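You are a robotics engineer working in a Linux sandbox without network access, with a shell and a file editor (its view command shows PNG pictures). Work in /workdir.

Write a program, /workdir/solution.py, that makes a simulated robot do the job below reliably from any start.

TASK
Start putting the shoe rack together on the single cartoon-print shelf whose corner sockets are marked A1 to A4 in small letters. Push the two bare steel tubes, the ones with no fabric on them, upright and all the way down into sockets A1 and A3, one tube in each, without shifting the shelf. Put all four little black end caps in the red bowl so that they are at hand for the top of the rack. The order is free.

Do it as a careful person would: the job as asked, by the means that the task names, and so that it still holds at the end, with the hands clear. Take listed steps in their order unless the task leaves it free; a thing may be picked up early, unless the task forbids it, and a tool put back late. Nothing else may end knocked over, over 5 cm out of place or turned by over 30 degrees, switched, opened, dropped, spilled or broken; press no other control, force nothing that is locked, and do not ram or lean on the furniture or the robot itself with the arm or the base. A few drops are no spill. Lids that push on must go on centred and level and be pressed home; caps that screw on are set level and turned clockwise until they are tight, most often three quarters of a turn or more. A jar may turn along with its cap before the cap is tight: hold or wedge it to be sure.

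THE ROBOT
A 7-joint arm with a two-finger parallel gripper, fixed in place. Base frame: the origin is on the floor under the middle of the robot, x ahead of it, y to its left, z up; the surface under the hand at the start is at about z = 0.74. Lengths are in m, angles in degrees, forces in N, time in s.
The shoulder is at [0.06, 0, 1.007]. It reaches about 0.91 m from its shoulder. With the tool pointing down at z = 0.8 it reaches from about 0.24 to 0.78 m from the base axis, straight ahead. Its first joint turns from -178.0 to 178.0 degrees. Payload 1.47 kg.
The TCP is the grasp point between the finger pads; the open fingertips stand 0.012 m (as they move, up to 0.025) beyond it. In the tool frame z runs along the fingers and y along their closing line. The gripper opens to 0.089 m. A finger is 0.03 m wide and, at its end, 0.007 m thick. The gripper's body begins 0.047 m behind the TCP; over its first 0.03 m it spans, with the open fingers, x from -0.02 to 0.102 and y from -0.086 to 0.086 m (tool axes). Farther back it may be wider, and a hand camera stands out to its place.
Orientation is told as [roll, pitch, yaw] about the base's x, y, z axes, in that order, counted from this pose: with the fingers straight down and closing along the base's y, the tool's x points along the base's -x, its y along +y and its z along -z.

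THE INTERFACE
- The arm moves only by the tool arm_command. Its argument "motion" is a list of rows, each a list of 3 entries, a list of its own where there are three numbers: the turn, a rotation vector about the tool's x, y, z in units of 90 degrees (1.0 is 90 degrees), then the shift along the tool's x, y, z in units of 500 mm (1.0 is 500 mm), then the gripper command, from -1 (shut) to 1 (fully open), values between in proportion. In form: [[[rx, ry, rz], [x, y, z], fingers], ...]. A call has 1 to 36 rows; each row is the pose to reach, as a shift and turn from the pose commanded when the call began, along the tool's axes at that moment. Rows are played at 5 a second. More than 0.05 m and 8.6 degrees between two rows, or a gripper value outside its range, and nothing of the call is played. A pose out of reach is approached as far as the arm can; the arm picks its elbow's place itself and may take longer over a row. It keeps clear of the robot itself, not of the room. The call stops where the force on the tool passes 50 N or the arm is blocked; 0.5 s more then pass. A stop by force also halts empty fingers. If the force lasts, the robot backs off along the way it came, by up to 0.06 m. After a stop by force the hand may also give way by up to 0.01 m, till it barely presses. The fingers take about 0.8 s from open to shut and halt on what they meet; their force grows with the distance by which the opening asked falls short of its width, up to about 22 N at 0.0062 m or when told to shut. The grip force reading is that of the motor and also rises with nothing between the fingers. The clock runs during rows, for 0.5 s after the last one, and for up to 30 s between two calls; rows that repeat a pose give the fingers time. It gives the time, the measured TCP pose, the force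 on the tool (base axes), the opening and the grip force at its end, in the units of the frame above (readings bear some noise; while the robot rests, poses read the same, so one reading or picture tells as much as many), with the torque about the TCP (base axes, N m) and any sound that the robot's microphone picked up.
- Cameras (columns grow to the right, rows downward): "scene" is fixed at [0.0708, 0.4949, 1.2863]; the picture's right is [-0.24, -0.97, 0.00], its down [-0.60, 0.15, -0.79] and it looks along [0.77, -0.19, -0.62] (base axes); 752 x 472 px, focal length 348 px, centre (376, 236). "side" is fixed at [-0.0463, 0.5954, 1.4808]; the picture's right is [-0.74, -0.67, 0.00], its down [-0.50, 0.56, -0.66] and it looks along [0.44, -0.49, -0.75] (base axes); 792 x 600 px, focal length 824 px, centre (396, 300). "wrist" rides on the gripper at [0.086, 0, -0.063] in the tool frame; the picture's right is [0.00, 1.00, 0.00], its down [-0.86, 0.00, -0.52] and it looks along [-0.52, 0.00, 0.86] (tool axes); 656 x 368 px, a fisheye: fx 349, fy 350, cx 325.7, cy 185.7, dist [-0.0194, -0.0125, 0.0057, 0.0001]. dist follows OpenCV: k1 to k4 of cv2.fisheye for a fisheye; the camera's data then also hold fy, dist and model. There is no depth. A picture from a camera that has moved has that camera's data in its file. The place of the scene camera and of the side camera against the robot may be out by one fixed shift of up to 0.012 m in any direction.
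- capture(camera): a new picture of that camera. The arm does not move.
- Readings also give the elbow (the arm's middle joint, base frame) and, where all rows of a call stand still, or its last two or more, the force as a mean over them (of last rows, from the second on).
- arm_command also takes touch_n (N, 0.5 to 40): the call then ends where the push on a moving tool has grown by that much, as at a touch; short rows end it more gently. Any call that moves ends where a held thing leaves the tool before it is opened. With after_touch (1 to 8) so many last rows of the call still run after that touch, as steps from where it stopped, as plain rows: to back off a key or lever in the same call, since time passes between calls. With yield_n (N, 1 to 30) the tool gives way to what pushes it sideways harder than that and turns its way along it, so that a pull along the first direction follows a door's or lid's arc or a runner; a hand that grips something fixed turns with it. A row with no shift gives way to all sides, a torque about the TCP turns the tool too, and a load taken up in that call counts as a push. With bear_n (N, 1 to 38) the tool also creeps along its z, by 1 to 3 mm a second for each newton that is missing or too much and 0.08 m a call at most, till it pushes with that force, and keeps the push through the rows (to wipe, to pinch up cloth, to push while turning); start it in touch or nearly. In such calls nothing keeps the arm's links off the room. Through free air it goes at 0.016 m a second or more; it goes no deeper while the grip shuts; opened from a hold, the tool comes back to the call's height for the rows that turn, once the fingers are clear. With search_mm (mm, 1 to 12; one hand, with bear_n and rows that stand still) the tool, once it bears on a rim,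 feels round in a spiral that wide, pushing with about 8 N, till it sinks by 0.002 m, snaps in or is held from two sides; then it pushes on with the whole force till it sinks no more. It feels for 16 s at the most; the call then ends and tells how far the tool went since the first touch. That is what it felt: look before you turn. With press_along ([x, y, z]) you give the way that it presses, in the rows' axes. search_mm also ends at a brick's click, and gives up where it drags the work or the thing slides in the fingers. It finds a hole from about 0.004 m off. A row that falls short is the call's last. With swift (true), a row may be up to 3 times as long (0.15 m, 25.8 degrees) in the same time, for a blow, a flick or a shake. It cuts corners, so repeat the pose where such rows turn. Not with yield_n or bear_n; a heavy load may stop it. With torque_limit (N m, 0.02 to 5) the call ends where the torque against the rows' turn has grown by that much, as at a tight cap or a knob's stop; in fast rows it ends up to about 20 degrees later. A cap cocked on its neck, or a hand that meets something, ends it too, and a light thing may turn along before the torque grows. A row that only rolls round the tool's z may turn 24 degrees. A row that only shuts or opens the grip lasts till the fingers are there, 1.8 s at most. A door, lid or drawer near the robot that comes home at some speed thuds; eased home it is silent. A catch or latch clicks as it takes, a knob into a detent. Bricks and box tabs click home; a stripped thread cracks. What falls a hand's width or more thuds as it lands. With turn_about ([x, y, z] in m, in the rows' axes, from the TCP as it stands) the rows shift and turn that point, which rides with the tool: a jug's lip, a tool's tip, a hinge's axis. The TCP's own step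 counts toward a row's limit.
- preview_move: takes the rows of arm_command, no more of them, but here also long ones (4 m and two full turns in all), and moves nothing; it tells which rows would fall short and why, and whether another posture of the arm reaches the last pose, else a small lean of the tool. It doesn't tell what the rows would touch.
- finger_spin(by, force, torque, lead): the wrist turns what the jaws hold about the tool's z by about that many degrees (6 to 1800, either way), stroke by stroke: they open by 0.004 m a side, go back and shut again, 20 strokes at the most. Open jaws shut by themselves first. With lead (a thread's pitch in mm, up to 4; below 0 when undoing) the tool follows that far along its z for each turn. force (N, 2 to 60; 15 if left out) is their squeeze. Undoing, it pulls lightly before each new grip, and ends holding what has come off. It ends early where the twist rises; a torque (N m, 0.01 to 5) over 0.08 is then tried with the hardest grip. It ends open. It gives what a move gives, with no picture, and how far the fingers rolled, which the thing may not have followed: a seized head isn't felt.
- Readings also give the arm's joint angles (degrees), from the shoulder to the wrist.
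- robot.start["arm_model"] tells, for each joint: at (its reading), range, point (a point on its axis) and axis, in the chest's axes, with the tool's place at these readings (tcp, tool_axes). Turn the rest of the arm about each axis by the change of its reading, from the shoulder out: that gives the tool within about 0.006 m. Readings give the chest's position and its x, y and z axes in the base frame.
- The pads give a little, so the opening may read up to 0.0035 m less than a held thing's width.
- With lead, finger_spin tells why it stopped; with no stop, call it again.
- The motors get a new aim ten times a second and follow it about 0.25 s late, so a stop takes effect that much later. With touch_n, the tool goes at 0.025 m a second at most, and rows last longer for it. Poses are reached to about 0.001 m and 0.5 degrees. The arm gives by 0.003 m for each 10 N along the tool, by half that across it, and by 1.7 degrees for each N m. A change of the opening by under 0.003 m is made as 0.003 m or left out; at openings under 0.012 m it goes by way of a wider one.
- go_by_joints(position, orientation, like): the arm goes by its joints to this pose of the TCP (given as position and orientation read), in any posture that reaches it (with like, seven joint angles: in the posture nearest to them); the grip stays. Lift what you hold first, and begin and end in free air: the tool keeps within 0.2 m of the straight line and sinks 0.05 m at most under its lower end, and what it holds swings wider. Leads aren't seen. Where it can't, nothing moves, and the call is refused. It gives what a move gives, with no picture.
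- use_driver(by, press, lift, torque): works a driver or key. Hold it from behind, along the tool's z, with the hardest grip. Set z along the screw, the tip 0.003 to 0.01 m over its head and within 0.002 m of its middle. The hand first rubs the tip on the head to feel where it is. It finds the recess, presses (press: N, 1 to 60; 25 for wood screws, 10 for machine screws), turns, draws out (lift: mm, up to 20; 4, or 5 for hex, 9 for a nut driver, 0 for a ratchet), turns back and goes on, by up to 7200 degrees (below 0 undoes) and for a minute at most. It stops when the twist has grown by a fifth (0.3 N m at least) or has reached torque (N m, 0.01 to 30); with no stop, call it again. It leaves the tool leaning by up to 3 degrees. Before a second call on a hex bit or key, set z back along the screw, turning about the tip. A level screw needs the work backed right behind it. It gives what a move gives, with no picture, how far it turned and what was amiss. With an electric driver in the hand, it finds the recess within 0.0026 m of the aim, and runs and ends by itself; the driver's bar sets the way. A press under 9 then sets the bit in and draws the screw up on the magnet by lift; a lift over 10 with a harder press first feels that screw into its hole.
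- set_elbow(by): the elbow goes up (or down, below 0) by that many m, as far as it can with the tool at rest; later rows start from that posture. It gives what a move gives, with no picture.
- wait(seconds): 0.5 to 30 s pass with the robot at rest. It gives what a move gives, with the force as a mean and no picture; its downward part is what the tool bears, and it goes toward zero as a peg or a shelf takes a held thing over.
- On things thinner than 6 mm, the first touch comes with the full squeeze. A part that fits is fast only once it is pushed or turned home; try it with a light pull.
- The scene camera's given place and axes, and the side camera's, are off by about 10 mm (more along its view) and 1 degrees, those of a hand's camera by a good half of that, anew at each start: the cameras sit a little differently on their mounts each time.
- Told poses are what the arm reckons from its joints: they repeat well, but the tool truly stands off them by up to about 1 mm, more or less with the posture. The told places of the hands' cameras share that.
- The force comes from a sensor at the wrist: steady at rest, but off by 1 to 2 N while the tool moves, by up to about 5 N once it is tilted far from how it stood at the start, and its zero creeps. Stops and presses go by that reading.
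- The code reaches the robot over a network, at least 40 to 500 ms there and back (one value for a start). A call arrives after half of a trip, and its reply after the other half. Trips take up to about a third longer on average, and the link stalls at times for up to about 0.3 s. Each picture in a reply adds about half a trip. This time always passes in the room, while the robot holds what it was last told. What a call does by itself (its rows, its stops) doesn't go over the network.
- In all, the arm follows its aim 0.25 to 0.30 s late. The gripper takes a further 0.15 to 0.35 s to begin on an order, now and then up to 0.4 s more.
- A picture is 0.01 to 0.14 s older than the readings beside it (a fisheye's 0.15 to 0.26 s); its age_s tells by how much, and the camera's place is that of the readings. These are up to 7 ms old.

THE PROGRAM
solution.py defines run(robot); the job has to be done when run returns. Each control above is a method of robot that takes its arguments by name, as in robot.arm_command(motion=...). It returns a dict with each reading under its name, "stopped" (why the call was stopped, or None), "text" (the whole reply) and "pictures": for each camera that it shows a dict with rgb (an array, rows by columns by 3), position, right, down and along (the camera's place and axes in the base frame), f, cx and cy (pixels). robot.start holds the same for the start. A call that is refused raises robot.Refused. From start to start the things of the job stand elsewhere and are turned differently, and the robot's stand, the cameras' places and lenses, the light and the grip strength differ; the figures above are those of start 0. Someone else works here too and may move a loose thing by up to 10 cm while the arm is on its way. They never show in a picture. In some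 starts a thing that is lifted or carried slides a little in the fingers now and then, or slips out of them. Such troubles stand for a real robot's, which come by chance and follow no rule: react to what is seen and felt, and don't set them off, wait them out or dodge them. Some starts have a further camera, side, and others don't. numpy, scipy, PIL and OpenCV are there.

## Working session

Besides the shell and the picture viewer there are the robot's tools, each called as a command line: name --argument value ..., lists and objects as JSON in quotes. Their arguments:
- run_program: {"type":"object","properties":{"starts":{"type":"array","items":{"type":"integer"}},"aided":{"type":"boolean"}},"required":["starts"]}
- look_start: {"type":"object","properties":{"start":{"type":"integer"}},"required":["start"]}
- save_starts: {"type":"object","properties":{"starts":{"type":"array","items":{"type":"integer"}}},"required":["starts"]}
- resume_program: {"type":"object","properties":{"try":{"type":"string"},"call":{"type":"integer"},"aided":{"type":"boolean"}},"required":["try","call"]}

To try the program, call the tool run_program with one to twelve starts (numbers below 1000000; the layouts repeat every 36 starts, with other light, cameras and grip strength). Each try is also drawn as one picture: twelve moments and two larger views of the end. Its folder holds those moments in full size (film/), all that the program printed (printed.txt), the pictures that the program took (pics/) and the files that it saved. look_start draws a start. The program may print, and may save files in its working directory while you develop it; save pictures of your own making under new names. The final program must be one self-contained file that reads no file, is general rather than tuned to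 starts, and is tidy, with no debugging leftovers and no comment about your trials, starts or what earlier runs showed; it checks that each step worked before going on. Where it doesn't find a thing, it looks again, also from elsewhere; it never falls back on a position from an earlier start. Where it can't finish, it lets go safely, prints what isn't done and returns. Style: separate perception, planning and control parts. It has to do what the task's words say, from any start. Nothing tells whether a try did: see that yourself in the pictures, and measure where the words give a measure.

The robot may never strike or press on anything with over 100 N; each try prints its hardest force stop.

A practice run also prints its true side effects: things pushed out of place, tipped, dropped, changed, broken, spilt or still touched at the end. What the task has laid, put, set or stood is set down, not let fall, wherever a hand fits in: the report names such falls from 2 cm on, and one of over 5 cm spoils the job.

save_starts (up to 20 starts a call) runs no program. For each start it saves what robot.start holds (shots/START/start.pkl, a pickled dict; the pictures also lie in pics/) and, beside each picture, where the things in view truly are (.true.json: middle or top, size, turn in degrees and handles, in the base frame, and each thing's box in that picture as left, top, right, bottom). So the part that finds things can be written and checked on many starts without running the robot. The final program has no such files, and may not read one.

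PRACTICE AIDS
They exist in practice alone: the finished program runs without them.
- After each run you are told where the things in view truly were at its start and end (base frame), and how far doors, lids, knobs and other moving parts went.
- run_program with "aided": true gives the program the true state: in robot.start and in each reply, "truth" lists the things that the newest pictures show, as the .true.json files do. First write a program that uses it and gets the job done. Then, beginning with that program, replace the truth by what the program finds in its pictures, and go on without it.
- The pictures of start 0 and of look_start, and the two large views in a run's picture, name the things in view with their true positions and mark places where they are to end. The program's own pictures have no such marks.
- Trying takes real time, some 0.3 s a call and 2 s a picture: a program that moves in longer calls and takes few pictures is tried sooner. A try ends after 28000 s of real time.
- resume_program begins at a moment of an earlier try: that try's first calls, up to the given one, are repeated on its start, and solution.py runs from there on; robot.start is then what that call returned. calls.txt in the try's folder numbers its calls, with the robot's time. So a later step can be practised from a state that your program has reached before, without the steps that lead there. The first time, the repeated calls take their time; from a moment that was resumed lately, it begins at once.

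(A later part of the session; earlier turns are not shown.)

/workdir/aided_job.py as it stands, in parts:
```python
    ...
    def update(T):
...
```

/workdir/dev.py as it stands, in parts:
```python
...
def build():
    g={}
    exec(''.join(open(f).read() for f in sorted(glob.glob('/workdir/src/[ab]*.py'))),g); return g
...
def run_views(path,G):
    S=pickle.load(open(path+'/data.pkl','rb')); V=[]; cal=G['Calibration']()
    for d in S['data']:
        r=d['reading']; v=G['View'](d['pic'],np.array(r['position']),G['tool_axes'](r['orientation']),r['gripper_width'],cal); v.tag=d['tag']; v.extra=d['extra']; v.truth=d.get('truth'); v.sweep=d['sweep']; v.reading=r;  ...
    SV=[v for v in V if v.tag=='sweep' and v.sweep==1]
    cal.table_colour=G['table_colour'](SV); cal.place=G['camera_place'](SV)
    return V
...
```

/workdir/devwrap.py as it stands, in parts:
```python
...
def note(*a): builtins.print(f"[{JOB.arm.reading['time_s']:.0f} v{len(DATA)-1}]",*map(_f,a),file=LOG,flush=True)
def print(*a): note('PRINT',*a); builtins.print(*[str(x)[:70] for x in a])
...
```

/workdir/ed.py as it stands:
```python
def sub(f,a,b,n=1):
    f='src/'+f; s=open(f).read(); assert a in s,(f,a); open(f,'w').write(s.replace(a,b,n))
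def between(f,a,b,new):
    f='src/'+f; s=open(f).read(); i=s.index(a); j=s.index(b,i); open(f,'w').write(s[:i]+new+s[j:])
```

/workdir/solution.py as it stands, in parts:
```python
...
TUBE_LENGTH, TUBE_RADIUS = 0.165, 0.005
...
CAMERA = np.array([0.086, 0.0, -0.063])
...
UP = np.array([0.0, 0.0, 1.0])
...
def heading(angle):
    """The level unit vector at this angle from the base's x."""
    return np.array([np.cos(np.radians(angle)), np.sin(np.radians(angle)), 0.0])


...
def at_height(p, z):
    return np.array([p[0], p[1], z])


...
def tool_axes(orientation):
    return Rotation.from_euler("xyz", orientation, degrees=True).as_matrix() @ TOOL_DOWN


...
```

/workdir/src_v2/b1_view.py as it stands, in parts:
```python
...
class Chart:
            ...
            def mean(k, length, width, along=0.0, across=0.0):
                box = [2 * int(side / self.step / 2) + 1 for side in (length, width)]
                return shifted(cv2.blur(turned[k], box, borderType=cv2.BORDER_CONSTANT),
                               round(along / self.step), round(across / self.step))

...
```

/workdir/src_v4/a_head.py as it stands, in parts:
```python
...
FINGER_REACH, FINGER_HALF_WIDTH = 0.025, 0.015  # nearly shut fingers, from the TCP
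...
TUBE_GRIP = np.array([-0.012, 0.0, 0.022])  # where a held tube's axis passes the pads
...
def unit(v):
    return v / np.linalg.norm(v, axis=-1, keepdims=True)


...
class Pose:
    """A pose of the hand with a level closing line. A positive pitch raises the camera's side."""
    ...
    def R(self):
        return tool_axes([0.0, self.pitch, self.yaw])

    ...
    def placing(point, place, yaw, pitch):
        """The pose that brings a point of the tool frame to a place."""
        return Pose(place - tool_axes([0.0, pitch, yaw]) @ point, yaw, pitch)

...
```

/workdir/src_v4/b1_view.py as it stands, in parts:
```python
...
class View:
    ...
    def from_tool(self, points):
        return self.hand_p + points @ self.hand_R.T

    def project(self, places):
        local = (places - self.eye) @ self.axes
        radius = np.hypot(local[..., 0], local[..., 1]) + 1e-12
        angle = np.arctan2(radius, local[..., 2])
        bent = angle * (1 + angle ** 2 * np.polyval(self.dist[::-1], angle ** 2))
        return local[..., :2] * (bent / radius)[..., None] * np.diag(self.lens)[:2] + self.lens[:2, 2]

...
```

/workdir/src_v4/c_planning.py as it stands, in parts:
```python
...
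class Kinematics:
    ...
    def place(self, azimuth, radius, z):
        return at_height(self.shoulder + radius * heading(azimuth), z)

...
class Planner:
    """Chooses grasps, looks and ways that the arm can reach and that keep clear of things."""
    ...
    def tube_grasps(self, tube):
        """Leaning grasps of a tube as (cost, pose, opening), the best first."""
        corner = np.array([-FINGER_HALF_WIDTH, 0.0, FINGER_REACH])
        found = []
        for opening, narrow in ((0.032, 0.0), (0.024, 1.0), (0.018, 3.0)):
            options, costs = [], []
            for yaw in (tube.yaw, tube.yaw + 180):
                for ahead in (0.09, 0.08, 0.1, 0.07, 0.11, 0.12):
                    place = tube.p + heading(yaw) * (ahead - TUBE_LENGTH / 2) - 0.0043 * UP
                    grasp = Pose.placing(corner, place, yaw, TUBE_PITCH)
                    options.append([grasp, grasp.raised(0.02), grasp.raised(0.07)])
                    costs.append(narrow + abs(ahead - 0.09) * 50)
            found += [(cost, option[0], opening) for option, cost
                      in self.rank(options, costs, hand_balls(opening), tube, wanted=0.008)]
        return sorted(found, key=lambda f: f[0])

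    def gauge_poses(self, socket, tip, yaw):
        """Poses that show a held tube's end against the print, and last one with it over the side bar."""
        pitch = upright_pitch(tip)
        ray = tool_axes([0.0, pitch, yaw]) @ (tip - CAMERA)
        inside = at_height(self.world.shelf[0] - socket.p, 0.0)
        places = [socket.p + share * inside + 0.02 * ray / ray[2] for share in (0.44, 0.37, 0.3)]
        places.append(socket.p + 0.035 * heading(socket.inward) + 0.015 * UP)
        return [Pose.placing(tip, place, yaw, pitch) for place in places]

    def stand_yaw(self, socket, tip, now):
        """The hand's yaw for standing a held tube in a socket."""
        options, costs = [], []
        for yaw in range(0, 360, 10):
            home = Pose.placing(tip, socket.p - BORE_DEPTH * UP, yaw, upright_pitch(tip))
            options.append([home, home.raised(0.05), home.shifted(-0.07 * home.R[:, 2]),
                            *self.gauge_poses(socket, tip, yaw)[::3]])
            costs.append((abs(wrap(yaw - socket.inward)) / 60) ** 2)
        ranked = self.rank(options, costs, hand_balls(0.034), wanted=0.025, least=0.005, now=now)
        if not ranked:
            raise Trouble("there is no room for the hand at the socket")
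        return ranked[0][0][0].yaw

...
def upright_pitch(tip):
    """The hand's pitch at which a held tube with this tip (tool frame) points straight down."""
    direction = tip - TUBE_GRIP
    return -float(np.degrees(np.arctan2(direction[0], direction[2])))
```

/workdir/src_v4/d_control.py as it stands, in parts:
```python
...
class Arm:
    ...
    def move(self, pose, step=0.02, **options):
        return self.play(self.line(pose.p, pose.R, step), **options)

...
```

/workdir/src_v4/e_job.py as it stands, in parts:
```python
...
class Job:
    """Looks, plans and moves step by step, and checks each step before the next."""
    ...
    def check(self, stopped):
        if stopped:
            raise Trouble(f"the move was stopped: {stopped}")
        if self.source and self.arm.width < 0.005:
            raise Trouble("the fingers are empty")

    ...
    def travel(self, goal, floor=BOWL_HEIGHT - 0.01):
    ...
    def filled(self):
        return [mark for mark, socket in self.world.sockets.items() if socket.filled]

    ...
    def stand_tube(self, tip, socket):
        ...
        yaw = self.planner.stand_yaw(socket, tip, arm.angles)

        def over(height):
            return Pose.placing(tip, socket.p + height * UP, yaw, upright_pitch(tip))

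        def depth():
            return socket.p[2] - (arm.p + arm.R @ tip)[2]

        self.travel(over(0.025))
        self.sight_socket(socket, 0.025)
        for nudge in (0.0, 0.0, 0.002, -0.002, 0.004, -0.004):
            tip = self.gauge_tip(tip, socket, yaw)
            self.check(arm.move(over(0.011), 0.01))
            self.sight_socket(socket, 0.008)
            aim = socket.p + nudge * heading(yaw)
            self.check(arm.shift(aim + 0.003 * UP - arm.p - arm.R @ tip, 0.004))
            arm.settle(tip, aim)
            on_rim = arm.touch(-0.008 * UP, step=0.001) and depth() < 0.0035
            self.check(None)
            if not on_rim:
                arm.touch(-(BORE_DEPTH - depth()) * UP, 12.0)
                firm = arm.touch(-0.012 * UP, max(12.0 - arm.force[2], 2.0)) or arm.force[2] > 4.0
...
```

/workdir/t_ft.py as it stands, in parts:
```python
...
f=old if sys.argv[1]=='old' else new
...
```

View /workdir/runs/033_start86/film.png

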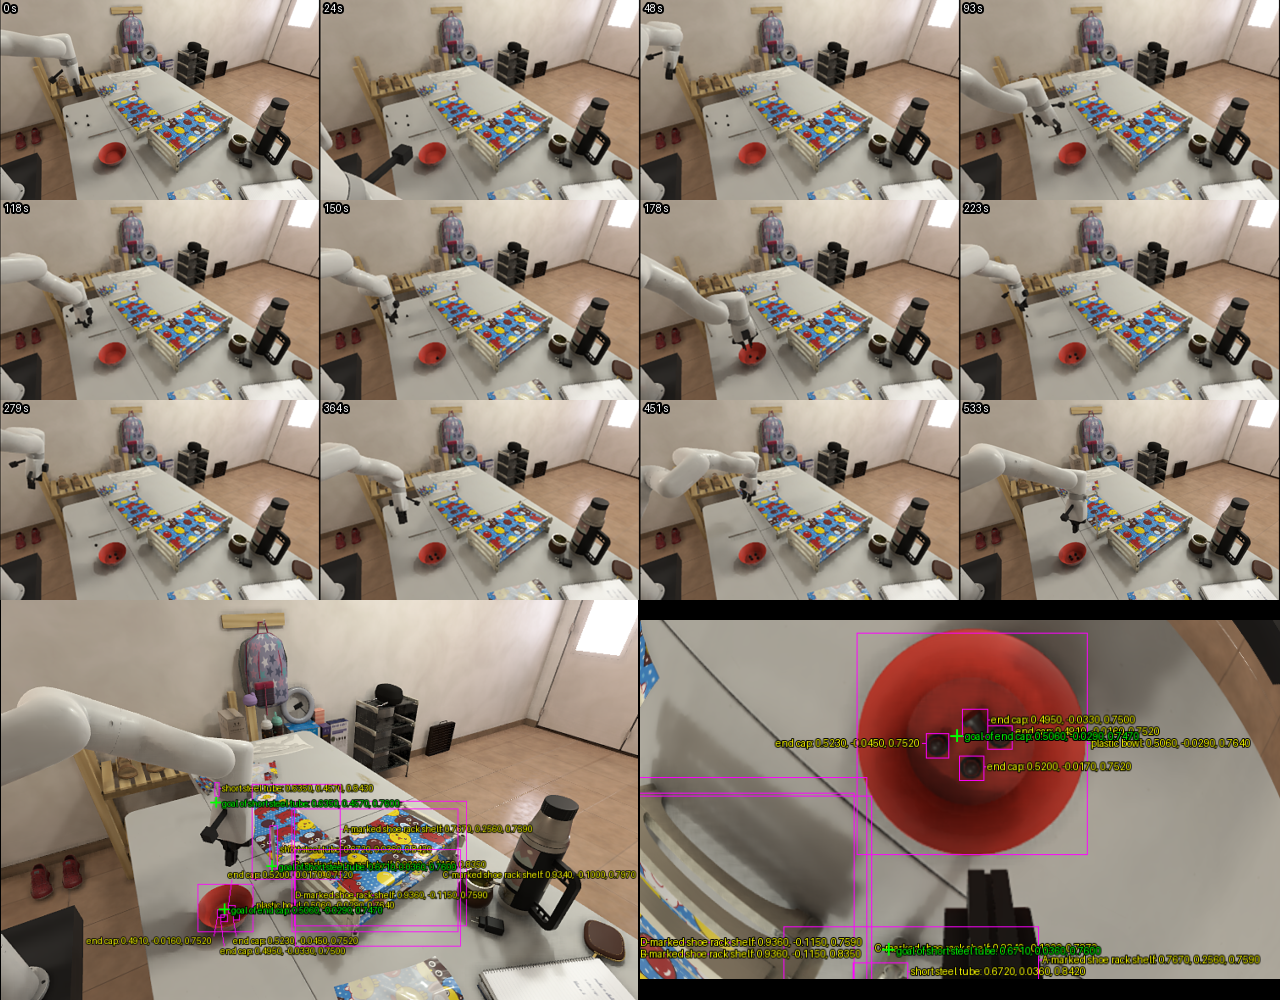

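run_program --starts '[18,19,20,21,22,23]'

```text
start 18: the program ran to its end; ended at 825 s after 494 calls; force stops 0; side effects: none; picture: runs/034_start18/film.png
truly, at the start (base frame, m): short steel tube middle [0.509, 0.244, 0.745], turned -95.0 degrees; socket marked A1 top [0.62, -0.016, 0.76], turned 5.0 degrees; short steel tube middle [0.367, 0.062, 0.745], turned 8.0 degrees; socket marked A3 top [0.583, 0.406, 0.76], turned 5.0 degrees; end cap middle [0.398, 0.385, 0.748], turned -107.0 degrees; plastic bowl middle [0.42, -0.05, 0.764], turned -90.0 degrees; end cap middle [0.268, 0.374, 0.748], turned -20.0 degrees; end cap middle [0.471, 0.489, 0.748], turned 83.0 degrees; end cap middle [0.306, 0.437, 0.748], turned -35.0 degrees
truly, at the end (base frame, m): short steel tube middle [0.622, -0.016, 0.842], turned -8.0 degrees; socket marked A1 top [0.621, -0.016, 0.76], turned 5.0 degrees; short steel tube middle [0.585, 0.406, 0.842], turned 35.0 degrees; socket marked A3 top [0.585, 0.405, 0.76], turned 5.0 degrees; end cap middle [0.406, -0.034, 0.752], turned -130.0 degrees; plastic bowl middle [0.42, -0.05, 0.764], turned -90.0 degrees; end cap middle [0.435, -0.034, 0.752], turned -89.0 degrees; end cap middle [0.435, -0.062, 0.752], turned 23.0 degrees; end cap middle [0.406, -0.062, 0.752], turned 47.0 degrees; A-marked shoe rack shelf middle [0.716, 0.204, 0.759], turned 5.0 degrees; B-marked shoe rack shelf middle [0.886, -0.165, 0.835], turned -82.0 degrees; C-marked shoe rack shelf middle [0.884, -0.15, 0.797], turned -82.0 degrees
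Looking again, as the cap has moved.
Looking again, as the move was stopped: the held thing left the tool; the commanded pose is now the measured one.
Looking again, as the socket is not where it was.
Done: the tubes stand in A1 and A3 and the caps are in the bowl.

start 19: the program ran to its end; ended at 498 s after 293 calls; force stops 0; side effects: none; picture: runs/034_start19/film.png
truly, at the start (base frame, m): short steel tube middle [0.362, 0.253, 0.745], turned 120.0 degrees; socket marked A1 top [0.62, 0.034, 0.76], turned 5.0 degrees; short steel tube middle [0.327, 0.1, 0.745], turned 1.0 degrees; socket marked A3 top [0.583, 0.456, 0.76], turned 5.0 degrees; end cap middle [0.499, 0.403, 0.748], turned 86.0 degrees; plastic bowl middle [0.455, -0.034, 0.764], turned 136.0 degrees; end cap middle [0.404, 0.378, 0.748], turned 24.0 degrees; end cap middle [0.432, 0.46, 0.748], turned -58.0 degrees; end cap middle [0.277, 0.419, 0.748], turned 146.0 degrees
truly, at the end (base frame, m): short steel tube middle [0.621, 0.034, 0.842], turned -8.0 degrees; socket marked A1 top [0.62, 0.034, 0.76], turned 5.0 degrees; short steel tube middle [0.584, 0.455, 0.842], turned -111.0 degrees; socket marked A3 top [0.584, 0.455, 0.76], turned 5.0 degrees; end cap middle [0.441, -0.046, 0.752], turned 37.0 degrees; plastic bowl middle [0.455, -0.034, 0.764], turned 136.0 degrees; end cap middle [0.47, -0.046, 0.752], turned -56.0 degrees; end cap middle [0.47, -0.018, 0.752], turned -107.0 degrees; end cap middle [0.44, -0.019, 0.752], turned 76.0 degrees; A-marked shoe rack shelf middle [0.715, 0.254, 0.759], turned 5.0 degrees; B-marked shoe rack shelf middle [0.886, -0.115, 0.835], turned -82.0 degrees; C-marked shoe rack shelf middle [0.884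, -0.1, 0.797], turned -82.0 degrees; D-marked shoe rack shelf middle [0.886, -0.115, 0.759], turned -82.0 degrees
Done: the tubes stand in A1 and A3 and the caps are in the bowl.

start 20: the program ran to its end; ended at 564 s after 350 calls; force stops 0; side effects: none; picture: runs/034_start20/film.png
truly, at the start (base frame, m): short steel tube middle [0.428, 0.059, 0.745], turned -133.0 degrees; socket marked A1 top [0.62, 0.034, 0.76], turned 5.0 degrees; short steel tube middle [0.289, 0.018, 0.745], turned -97.0 degrees; socket marked A3 top [0.583, 0.456, 0.76], turned 5.0 degrees; end cap middle [0.459, 0.292, 0.748], turned 172.0 degrees; plastic bowl middle [0.45, -0.098, 0.764], turned 85.0 degrees; end cap middle [0.397, 0.342, 0.748], turned -38.0 degrees; end cap middle [0.52, 0.38, 0.748], turned -112.0 degrees; end cap middle [0.412, 0.453, 0.748], turned 45.0 degrees
truly, at the end (base frame, m): short steel tube middle [0.619, 0.035, 0.842], turned -176.0 degrees; socket marked A1 top [0.618, 0.035, 0.76], turned 5.0 degrees; short steel tube middle [0.581, 0.456, 0.842], turned -103.0 degrees; socket marked A3 top [0.581, 0.456, 0.76], turned 5.0 degrees; end cap middle [0.437, -0.085, 0.752], turned -178.0 degrees; plastic bowl middle [0.45, -0.098, 0.764], turned 85.0 degrees; end cap middle [0.465, -0.113, 0.752], turned -128.0 degrees; end cap middle [0.436, -0.113, 0.752], turned -172.0 degrees; end cap middle [0.466, -0.087, 0.752], turned -25.0 degrees; empty fabric panel middle [0.7, -0.408, 0.744], its own corners [[0.595, -0.32, 0.74], [0.566, -0.43, 0.741], [0.805, -0.49, 0.74], [0.834, -0.381, 0.74]], 100% lying open; B-marked shoe rack shelf middle [0.886, -0.115, 0.835], turned -82.0 degrees; C-marked shoe rack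 shelf middle [0.884, -0.1, 0.797], turned -82.0 degrees; D-marked shoe rack shelf middle [0.886, -0.115, 0.759], turned -82.0 degrees
Looking again, as the fingers shut to 0.0000 m.
Done: the tubes stand in A1 and A3 and the caps are in the bowl.

start 21: the program ran to its end; ended at 557 s after 349 calls; force stops 0; side effects: none; picture: runs/034_start21/film.png
truly, at the start (base frame, m): short steel tube middle [0.417, 0.281, 0.745], turned -63.0 degrees; socket marked A1 top [0.57, 0.034, 0.76], turned 5.0 degrees; short steel tube middle [0.345, 0.156, 0.745], turned 2.0 degrees; socket marked A3 top [0.533, 0.456, 0.76], turned 5.0 degrees; end cap middle [0.3, 0.35, 0.748], turned 138.0 degrees; plastic bowl middle [0.337, -0.002, 0.764], turned 65.0 degrees; end cap middle [0.244, 0.305, 0.748], turned -166.0 degrees; end cap middle [0.375, 0.391, 0.748], turned 18.0 degrees; end cap middle [0.222, 0.438, 0.748], turned -112.0 degrees
truly, at the end (base frame, m): short steel tube middle [0.571, 0.034, 0.842], turned -7.0 degrees; socket marked A1 top [0.569, 0.034, 0.76], turned 5.0 degrees; short steel tube middle [0.534, 0.456, 0.842], turned -138.0 degrees; socket marked A3 top [0.533, 0.456, 0.76], turned 5.0 degrees; end cap middle [0.338, -0.047, 0.752], turned 78.0 degrees; plastic bowl middle [0.321, -0.06, 0.764], turned 69.0 degrees; end cap middle [0.307, -0.046, 0.752], turned 53.0 degrees; end cap middle [0.337, -0.075, 0.752], turned -12.0 degrees; end cap middle [0.308, -0.074, 0.752], turned 168.0 degrees; A-marked shoe rack shelf middle [0.665, 0.255, 0.759], turned 5.0 degrees
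Looking again, as the move was stopped: the held thing left the tool; the commanded pose is now the measured one.
Done: the tubes stand in A1 and A3 and the caps are in the bowl.

start 22: the program ran to its end; ended at 692 s after 421 calls; force stops 0; side effects: none; picture: runs/034_start22/film.png
truly, at the start (base frame, m): short steel tube middle [0.466, 0.136, 0.745], turned 17.0 degrees; socket marked A1 top [0.62, -0.016, 0.76], turned 5.0 degrees; short steel tube middle [0.309, 0.231, 0.745], turned 87.0 degrees; socket marked A3 top [0.583, 0.406, 0.76], turned 5.0 degrees; end cap middle [0.522, 0.283, 0.748], turned -17.0 degrees; plastic bowl middle [0.448, -0.046, 0.764], turned 71.0 degrees; end cap middle [0.346, 0.249, 0.748], turned -6.0 degrees; end cap middle [0.429, 0.386, 0.748], turned 168.0 degrees; end cap middle [0.34, 0.366, 0.748], turned 56.0 degrees; side panel tube middle [0.562, 0.627, 0.745], turned -85.0 degrees
truly, at the end (base frame, m): short steel tube middle [0.62, -0.013, 0.842], turned 2.0 degrees; socket marked A1 top [0.619, -0.014, 0.76], turned 5.0 degrees; short steel tube middle [0.583, 0.408, 0.842], turned 76.0 degrees; socket marked A3 top [0.583, 0.408, 0.76], turned 5.0 degrees; end cap middle [0.464, -0.059, 0.752], turned -51.0 degrees; plastic bowl middle [0.449, -0.046, 0.764], turned 71.0 degrees; end cap middle [0.432, -0.033, 0.75], turned -33.0 degrees; end cap middle [0.463, -0.033, 0.752], turned 118.0 degrees; end cap middle [0.437, -0.063, 0.752], turned -3.0 degrees; A-marked shoe rack shelf middle [0.715, 0.207, 0.759], turned 5.0 degrees; C-marked shoe rack shelf middle [0.884, -0.15, 0.797], turned -82.0 degrees; B-marked shoe rack shelf middle [0.886, -0.165, 0.835], turned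 -82.0 degrees; D-marked shoe rack shelf middle [0.886, -0.165, 0.759], turned -82.0 degrees
Looking again, as the move was stopped: the held thing left the tool; the commanded pose is now the measured one.
Looking again, as the cap has moved.
Done: the tubes stand in A1 and A3 and the caps are in the bowl.

start 23: the program ran to its end; ended at 549 s after 289 calls; force stops 0; side effects: none; picture: runs/034_start23/film.png
truly, at the start (base frame, m): short steel tube middle [0.411, 0.428, 0.745], turned 174.0 degrees; socket marked A1 top [0.57, 0.084, 0.76], turned 5.0 degrees; short steel tube middle [0.228, 0.321, 0.745], turned 96.0 degrees; socket marked A3 top [0.533, 0.506, 0.76], turned 5.0 degrees; end cap middle [0.381, 0.379, 0.748], turned -23.0 degrees; plastic bowl middle [0.415, 0.105, 0.764], turned -124.0 degrees; end cap middle [0.318, 0.354, 0.748], turned -106.0 degrees; end cap middle [0.386, 0.571, 0.748], turned -19.0 degrees; end cap middle [0.24, 0.443, 0.748], turned 39.0 degrees
truly, at the end (base frame, m): short steel tube middle [0.57, 0.085, 0.842], turned 17.0 degrees; socket marked A1 top [0.57, 0.085, 0.76], turned 5.0 degrees; short steel tube middle [0.533, 0.507, 0.842], turned 59.0 degrees; socket marked A3 top [0.533, 0.507, 0.76], turned 5.0 degrees; end cap middle [0.43, 0.119, 0.752], turned -52.0 degrees; plastic bowl middle [0.415, 0.105, 0.764], turned -124.0 degrees; end cap middle [0.401, 0.119, 0.752], turned -146.0 degrees; end cap middle [0.429, 0.091, 0.752], turned -59.0 degrees; end cap middle [0.4, 0.091, 0.752], turned -11.0 degrees; A-marked shoe rack shelf middle [0.665, 0.306, 0.759], turned 5.0 degrees; B-marked shoe rack shelf middle [0.836, -0.065, 0.835], turned -82.0 degrees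; C-marked shoe rack shelf middle [0.834, -0.05, 0.797], turned -82.0 degrees; D-marked shoe rack shelf middle [0.836, -0.065, 0.759], turned -82.0 degrees
Done: the tubes stand in A1 and A3 and the caps are in the bowl.
```

```bash
cd /workdir; ls runs/034_start18/pics | head -5; ls runs/034_start18/pics | wc -l; ls runs/034_start18/pics | grep png | tr '\n' ' ' | cut -c1-2500; echo; cat runs/034_start18/pics/$(ls runs/034_start18/pics | grep json | tail -1); grep -c capture runs/034_start18/calls.txt; cat sheet.py
```

```text
000_scene.json
000_scene.png
000_side.json
000_side.png
000_wrist.json
184
000_scene.png 000_side.png 000_wrist.png 007_wrist.png 012_wrist.png 017_wrist.png 022_wrist.png 027_wrist.png 035_wrist.png 040_wrist.png 045_wrist.png 050_wrist.png 059_wrist.png 065_wrist.png 071_wrist.png 077_wrist.png 081_wrist.png 087_wrist.png 091_wrist.png 100_wrist.png 104_wrist.png 108_wrist.png 112_wrist.png 116_wrist.png 123_wrist.png 128_wrist.png 131_wrist.png 137_wrist.png 142_wrist.png 145_wrist.png 151_wrist.png 154_wrist.png 169_wrist.png 173_wrist.png 182_wrist.png 185_wrist.png 200_wrist.png 204_wrist.png 213_wrist.png 216_wrist.png 232_wrist.png 236_wrist.png 240_wrist.png 244_wrist.png 252_wrist.png 256_wrist.png 260_wrist.png 264_wrist.png 271_wrist.png 276_wrist.png 279_wrist.png 283_wrist.png 286_wrist.png 299_wrist.png 303_wrist.png 312_wrist.png 315_wrist.png 329_wrist.png 333_wrist.png 344_wrist.png 347_wrist.png 361_wrist.png 364_wrist.png 367_wrist.png 370_wrist.png 374_wrist.png 378_wrist.png 407_wrist.png 410_wrist.png 420_wrist.png 433_wrist.png 437_wrist.png 441_wrist.png 445_wrist.png 449_wrist.png 457_wrist.png 461_wrist.png 465_wrist.png 469_wrist.png 477_wrist.png 482_wrist.png 485_wrist.png 488_wrist.png 494_wrist.png 497_wrist.png 507_wrist.png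 510_wrist.png 513_wrist.png 516_wrist.png 521_wrist.png 525_wrist.png 543_wrist.png 

{"position": [0.4172, -0.0489, 0.9868], "right": [0.8647, 0.5023, 0.0023], "down": [0.4922, -0.8483, 0.1953], "along": [0.1, -0.1678, -0.9807], "f": 349.0, "cx": 325.7, "cy": 185.7, "fy": 350.0, "dist": [-0.0194, -0.0125, 0.0057, 0.0001], "model": "fisheye", "age_s": 0.259}89
import sys,cv2,numpy as np,os
def sheet(files,out,cols=3,w=None):
    ims=[]
    for f in files:
        im=cv2.imread(f) if isinstance(f,str) else f
        if w: im=cv2.resize(im,(w,int(w*im.shape[0]/im.shape[1])),interpolation=cv2.INTER_AREA)
        if isinstance(f,str): cv2.putText(im,os.path.basename(f)[:-4],(5,18),0,0.55,(0,255,0),2)
        ims.append(im)
    H=max(i.shape[0] for i in ims);W=max(i.shape[1] for i in ims)
    rows=-(-len(ims)//cols); S=np.zeros((rows*H,cols*W,3),np.uint8)
    for k,i in enumerate(ims): S[k//cols*H:k//cols*H+i.shape[0],k%cols*W:k%cols*W+i.shape[1]]=i
    cv2.imwrite(out,S)
if __name__=='__main__':
    sheet(sys.argv[4:],sys.argv[1],int(sys.argv[2]),int(sys.argv[3]) or None)
```

View /workdir/runs/034_start21/film.png

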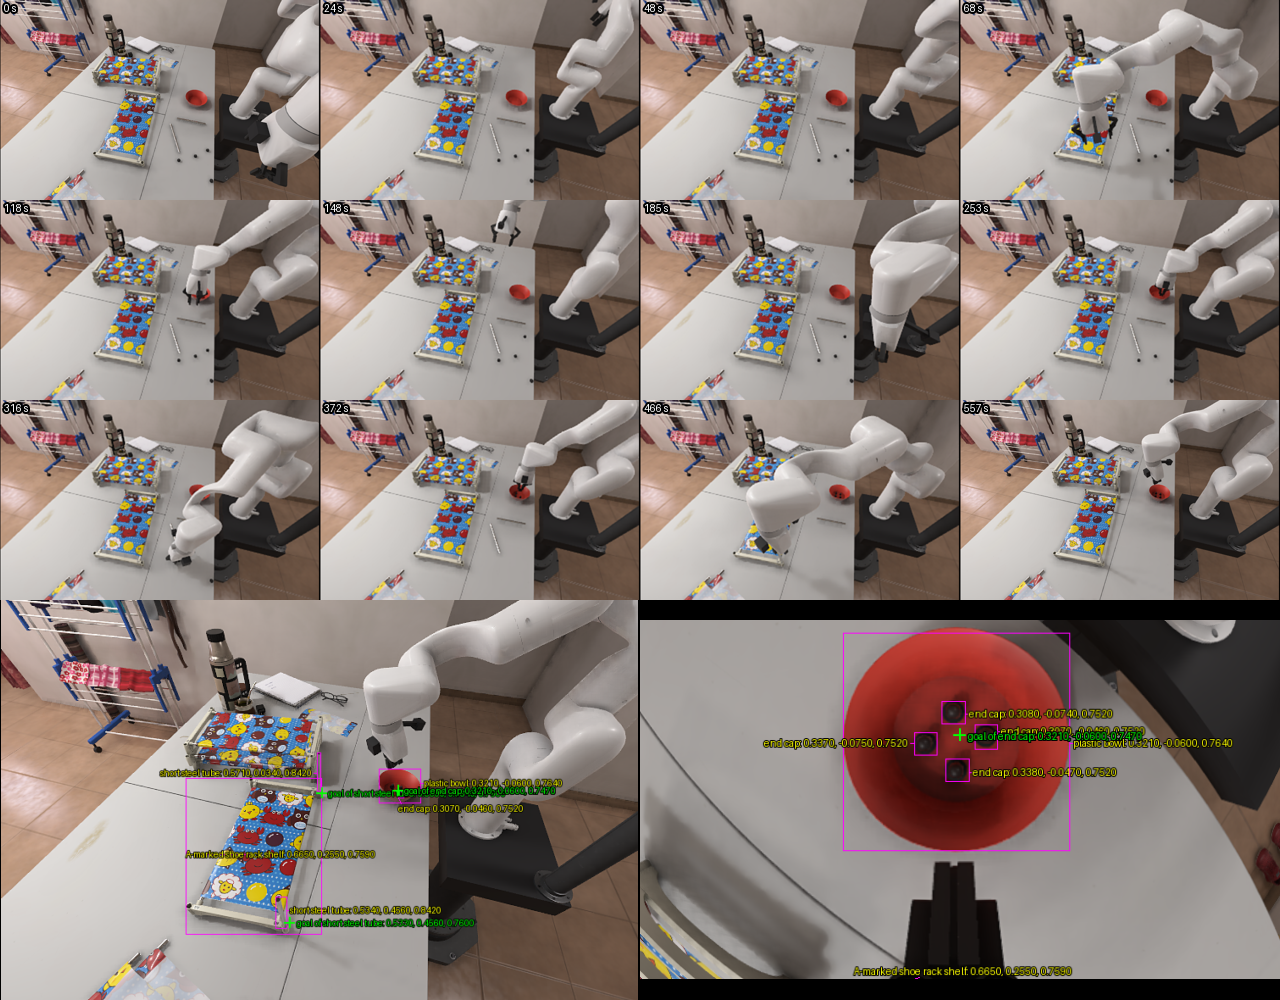

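```bash
cd /workdir/runs/034_start18/pics; python3 ../../../sheet.py ../../../view/a.png 2 0 361_wrist.png 378_wrist.png 420_wrist.png 477_wrist.png 507_wrist.png 525_wrist.png; cat 420_wrist.json; echo; cat 507_wrist.json
```

```text
{"position": [0.5192, 0.0681, 0.9031], "right": [0.6413, 0.7673, -0.0022], "down": [0.185, -0.1519, 0.971], "along": [0.7446, -0.623, -0.2394], "f": 349.0, "cx": 325.7, "cy": 185.7, "fy": 350.0, "dist": [-0.0194, -0.0125, 0.0057, 0.0001], "model": "fisheye", "age_s": 0.238}
{"position": [0.5175, 0.07, 0.9023], "right": [0.6432, 0.7657, -0.0003], "down": [0.1837, -0.1539, 0.9709], "along": [0.7434, -0.6245, -0.2396], "f": 349.0, "cx": 325.7, "cy": 185.7, "fy": 350.0, "dist": [-0.0194, -0.0125, 0.0057, 0.0001], "model": "fisheye", "age_s": 0.25}
```

View /workdir/view/a.png

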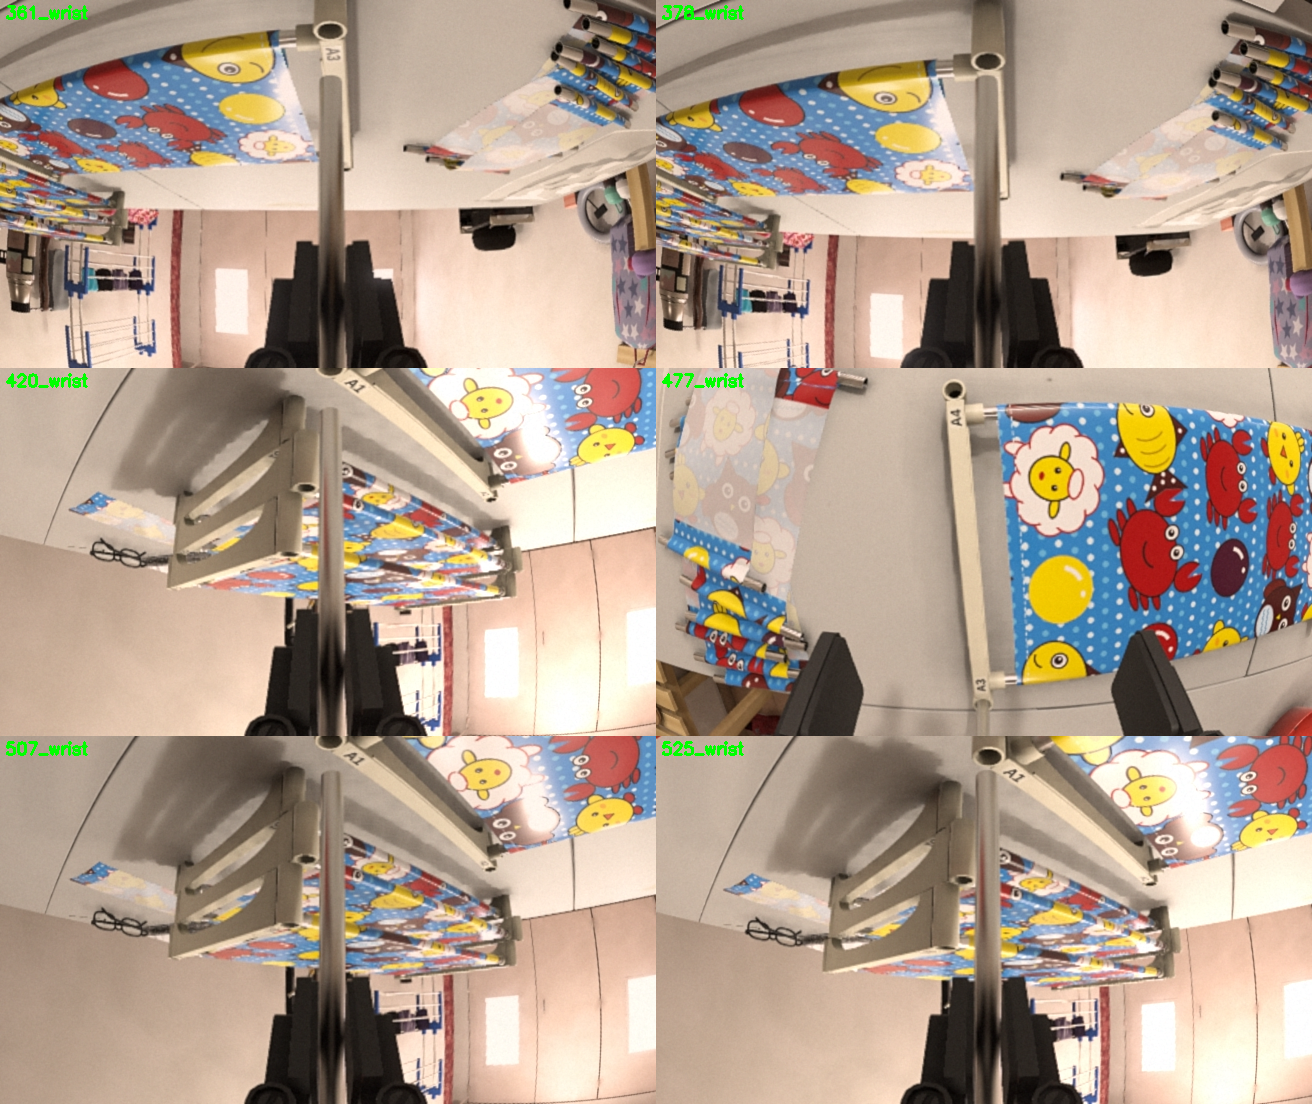

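```bash
cd /workdir; cat > t_row.py <<'E'
from dev import *
G=build(); globals().update(G)
cams=[]
for path in sorted(glob.glob('runs/02[5789]_start*')+glob.glob('runs/03[02]_start*')):
    V=run_views(path,G); cams.append(V[0])
corner=np.array([-FINGER_HALF_WIDTH,0,FINGER_REACH])
for ahead in (.06,.07,.08,.09,.1,.11,.12):
    g=Pose.placing(corner,np.array([ahead,0,-.0043]),0,45); tip=g.R.T@(-g.p)
    d=unit(tip-TUBE_GRIP)
    r=np.array([[v.project(v.from_tool(tip+k*d))[1] for k in (0,.011,.025)] for v in cams])
    print(ahead,tip*1e3,r.min(0),r.mean(0),r.max(0))
E
python3 t_row.py; grep -h point_at_level runs/02[3-9]_start*/log.txt runs/03*/log.txt | sed 's/\[ /[/g' | awk '{print $4}' | tr -d '[' | awk '{printf "%d\n",$1/3.5+.5}' | sort -n | uniq -c | awk '{printf "%.0f:%s ",$2*3.5,$1}'
```

```text
0.06 [30.5  0.  64.4] [119.5  93.5  63.3] [137.1 111.9  82.3] [155.2 130.5 101.2]
0.07 [37.5  0.  71.5] [95.8 71.6 43.8] [114.1  90.5  62.9] [132.7 109.3  81.7]
0.08 [44.6  0.  78.5] [73.8 51.5 25.9] [92.6 70.5 44.9] [111.4  89.4  63.5]
0.09 [51.7  0.  85.6] [53.4 32.9  9.5] [72.4 51.9 28.2] [91.3 70.7 46.5]
0.1 [58.8  0.  92.7] [34.7 15.9 -5.5] [53.7 34.7 12.9] [72.5 53.2 30.8]
0.11 [65.8  0.  99.7] [ 17.5   0.3 -19.3] [36.4 18.9 -1.3] [54.9 36.9 16.1]
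0.12 [ 72.9   0.  106.8] [  1.8 -13.9 -31.9] [ 20.4   4.3 -14.3] [38.5 21.9  2.6]
38:2 42:1 46:10 49:19 52:58 56:6 
```

```bash
cd /workdir; python3 - <<'E'
from ed import *
sub('c_planning.py','for ahead in (0.09, 0.08, 0.1, 0.07, 0.11, 0.12):','for ahead in (0.09, 0.08, 0.1, 0.07, 0.11, 0.06):')
between('c_planning.py','    def gauge_poses','    def stand_yaw','''    def gauge_poses(self, socket, tip, yaw):
        """Poses that show a held tube's end against the print, and last one with it over the side bar."""
        inside = at_height(self.world.shelf[0] - socket.p, 0.0)
        poses = [tip_before(socket.p + share * inside, 0.02, tip, yaw) for share in (0.44, 0.37, 0.3)]
        over_bar = socket.p + 0.035 * heading(socket.inward) + 0.015 * UP
        return [*poses, Pose.placing(tip, over_bar, yaw, upright_pitch(tip))]

    def sight_pose(self, socket, height, tip, yaw):
        """The pose that shows a socket next to a held tube's end, which stays so high above its rim."""
        side = heading(yaw + 90)
        side *= np.copysign(0.02, side @ (self.world.shelf[0] - socket.p))
        return tip_before(socket.p + side, height, tip, yaw)

''')
sub('c_planning.py','''                            *self.gauge_poses(socket, tip, yaw)[::3]])''','''                            self.sight_pose(socket, 0.011, tip, yaw), *self.gauge_poses(socket, tip, yaw)[::3]])''')
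s=open('src/c_planning.py').read()
s+='''

def tip_before(place, height, tip, yaw):
    """The pose with a held tube upright and its end so high on the camera's line of sight to a place."""
    pitch = upright_pitch(tip)
    ray = tool_axes([0.0, pitch, yaw]) @ (tip - CAMERA)
    return Pose.placing(tip, place + height * ray / ray[2], yaw, pitch)
'''
open('src/c_planning.py','w').write(s)
sub('e_job.py','''        def over(height):
            return Pose.placing(tip, socket.p + height * UP, yaw, upright_pitch(tip))

''','')
sub('e_job.py','self.travel(over(0.025))','self.travel(self.planner.sight_pose(socket, 0.025, tip, yaw))')
sub('e_job.py','''            self.check(arm.move(over(0.011), 0.01))
''','''            self.check(arm.move(self.planner.sight_pose(socket, 0.011, tip, yaw), 0.01))
''')
E
sed -n '/def stand_tube/,/def press_home/p' src/e_job.py; tail -5 src/c_planning.py | cat -A | tail -2; head -3 src/d_control.py | cat -A
cat >> devwrap.py <<'E'
_press=Job.press_home
def _p(self,socket):
    T=[t for t in self.arm.reading.get('truth') or [] if 'socket' in t['name']]
    _press(self,socket)
Job.press_home=_p
E
python3 - <<'E'
s=open('/workdir/devwrap.py').read(); s=s[:s.index('_press=Job.press_home')]; open('/workdir/devwrap.py','w').write(s)
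E
cat > scen_ahead.py <<'E'

_tg=Planner.tube_grasps
def _g(self,tube):
    want=AHEADS[len([s for s in self.world.sockets.values() if s.filled])]
    found=_tg(self,tube)
    def ahead(g): return (g.p+g.R@np.array([-FINGER_HALF_WIDTH,0,FINGER_REACH])-tube.p)@heading(g.yaw)+TUBE_LENGTH/2
    found=sorted(found,key=lambda f:(abs(ahead(f[1])-want)>.004,f[0])); note('AHEAD',ahead(found[0][1])); return found
Planner.tube_grasps=_g
AHEADS=(.11,.06)
Job.likely_caps=lambda self:[] 
Job.peek_round_bowl=lambda self:[]
_step=Job.step
Job.step=lambda self: True if len(self.filled())==2 else _step(self)
E
./mk.sh; cat scen_ahead.py >> solution.py
```

```text
    def stand_tube(self, tip, socket):
        """Lines the held tube up over the socket, lowers it in and pushes it down."""
        arm = self.arm
        yaw = self.planner.stand_yaw(socket, tip, arm.angles)

        def depth():
            return socket.p[2] - (arm.p + arm.R @ tip)[2]

        self.travel(self.planner.sight_pose(socket, 0.025, tip, yaw))
        self.sight_socket(socket, 0.025)
        for nudge in (0.0, 0.0, 0.002, -0.002, 0.004, -0.004):
            tip = self.gauge_tip(tip, socket, yaw)
            self.check(arm.move(self.planner.sight_pose(socket, 0.011, tip, yaw), 0.01))
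            self.sight_socket(socket, 0.008)
            aim = socket.p + nudge * heading(yaw)
            self.check(arm.shift(aim + 0.003 * UP - arm.p - arm.R @ tip, 0.004))
            arm.settle(tip, aim)
            on_rim = arm.touch(-0.008 * UP, step=0.001) and depth() < 0.0035
            self.check(None)
            if not on_rim:
                arm.touch(-(BORE_DEPTH - depth()) * UP, 12.0)
                firm = arm.touch(-0.012 * UP, max(12.0 - arm.force[2], 2.0)) or arm.force[2] > 4.0
                if firm and depth() > 0.01:
                    break
            self.check(arm.shift((depth() + 0.02) * UP, 0.005))
        else:
            raise Trouble("the tube did not go into the socket")
        socket.p = at_height(arm.p + arm.R @ TUBE_GRIP, socket.p[2])
        self.source, socket.filled = None, True
        arm.grip(0.032)
        self.check(arm.shift(-0.07 * arm.R[:, 2], 0.01))
        self.check(arm.shift(0.06 * UP))

    def press_home(self, socket):
    ray = tool_axes([0.0, pitch, yaw]) @ (tip - CAMERA)$
    return Pose.placing(tip, place + height * ray / ray[2], yaw, pitch)$
$
# ------------------------------------------------------------------------------------------------$
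# Control$
```

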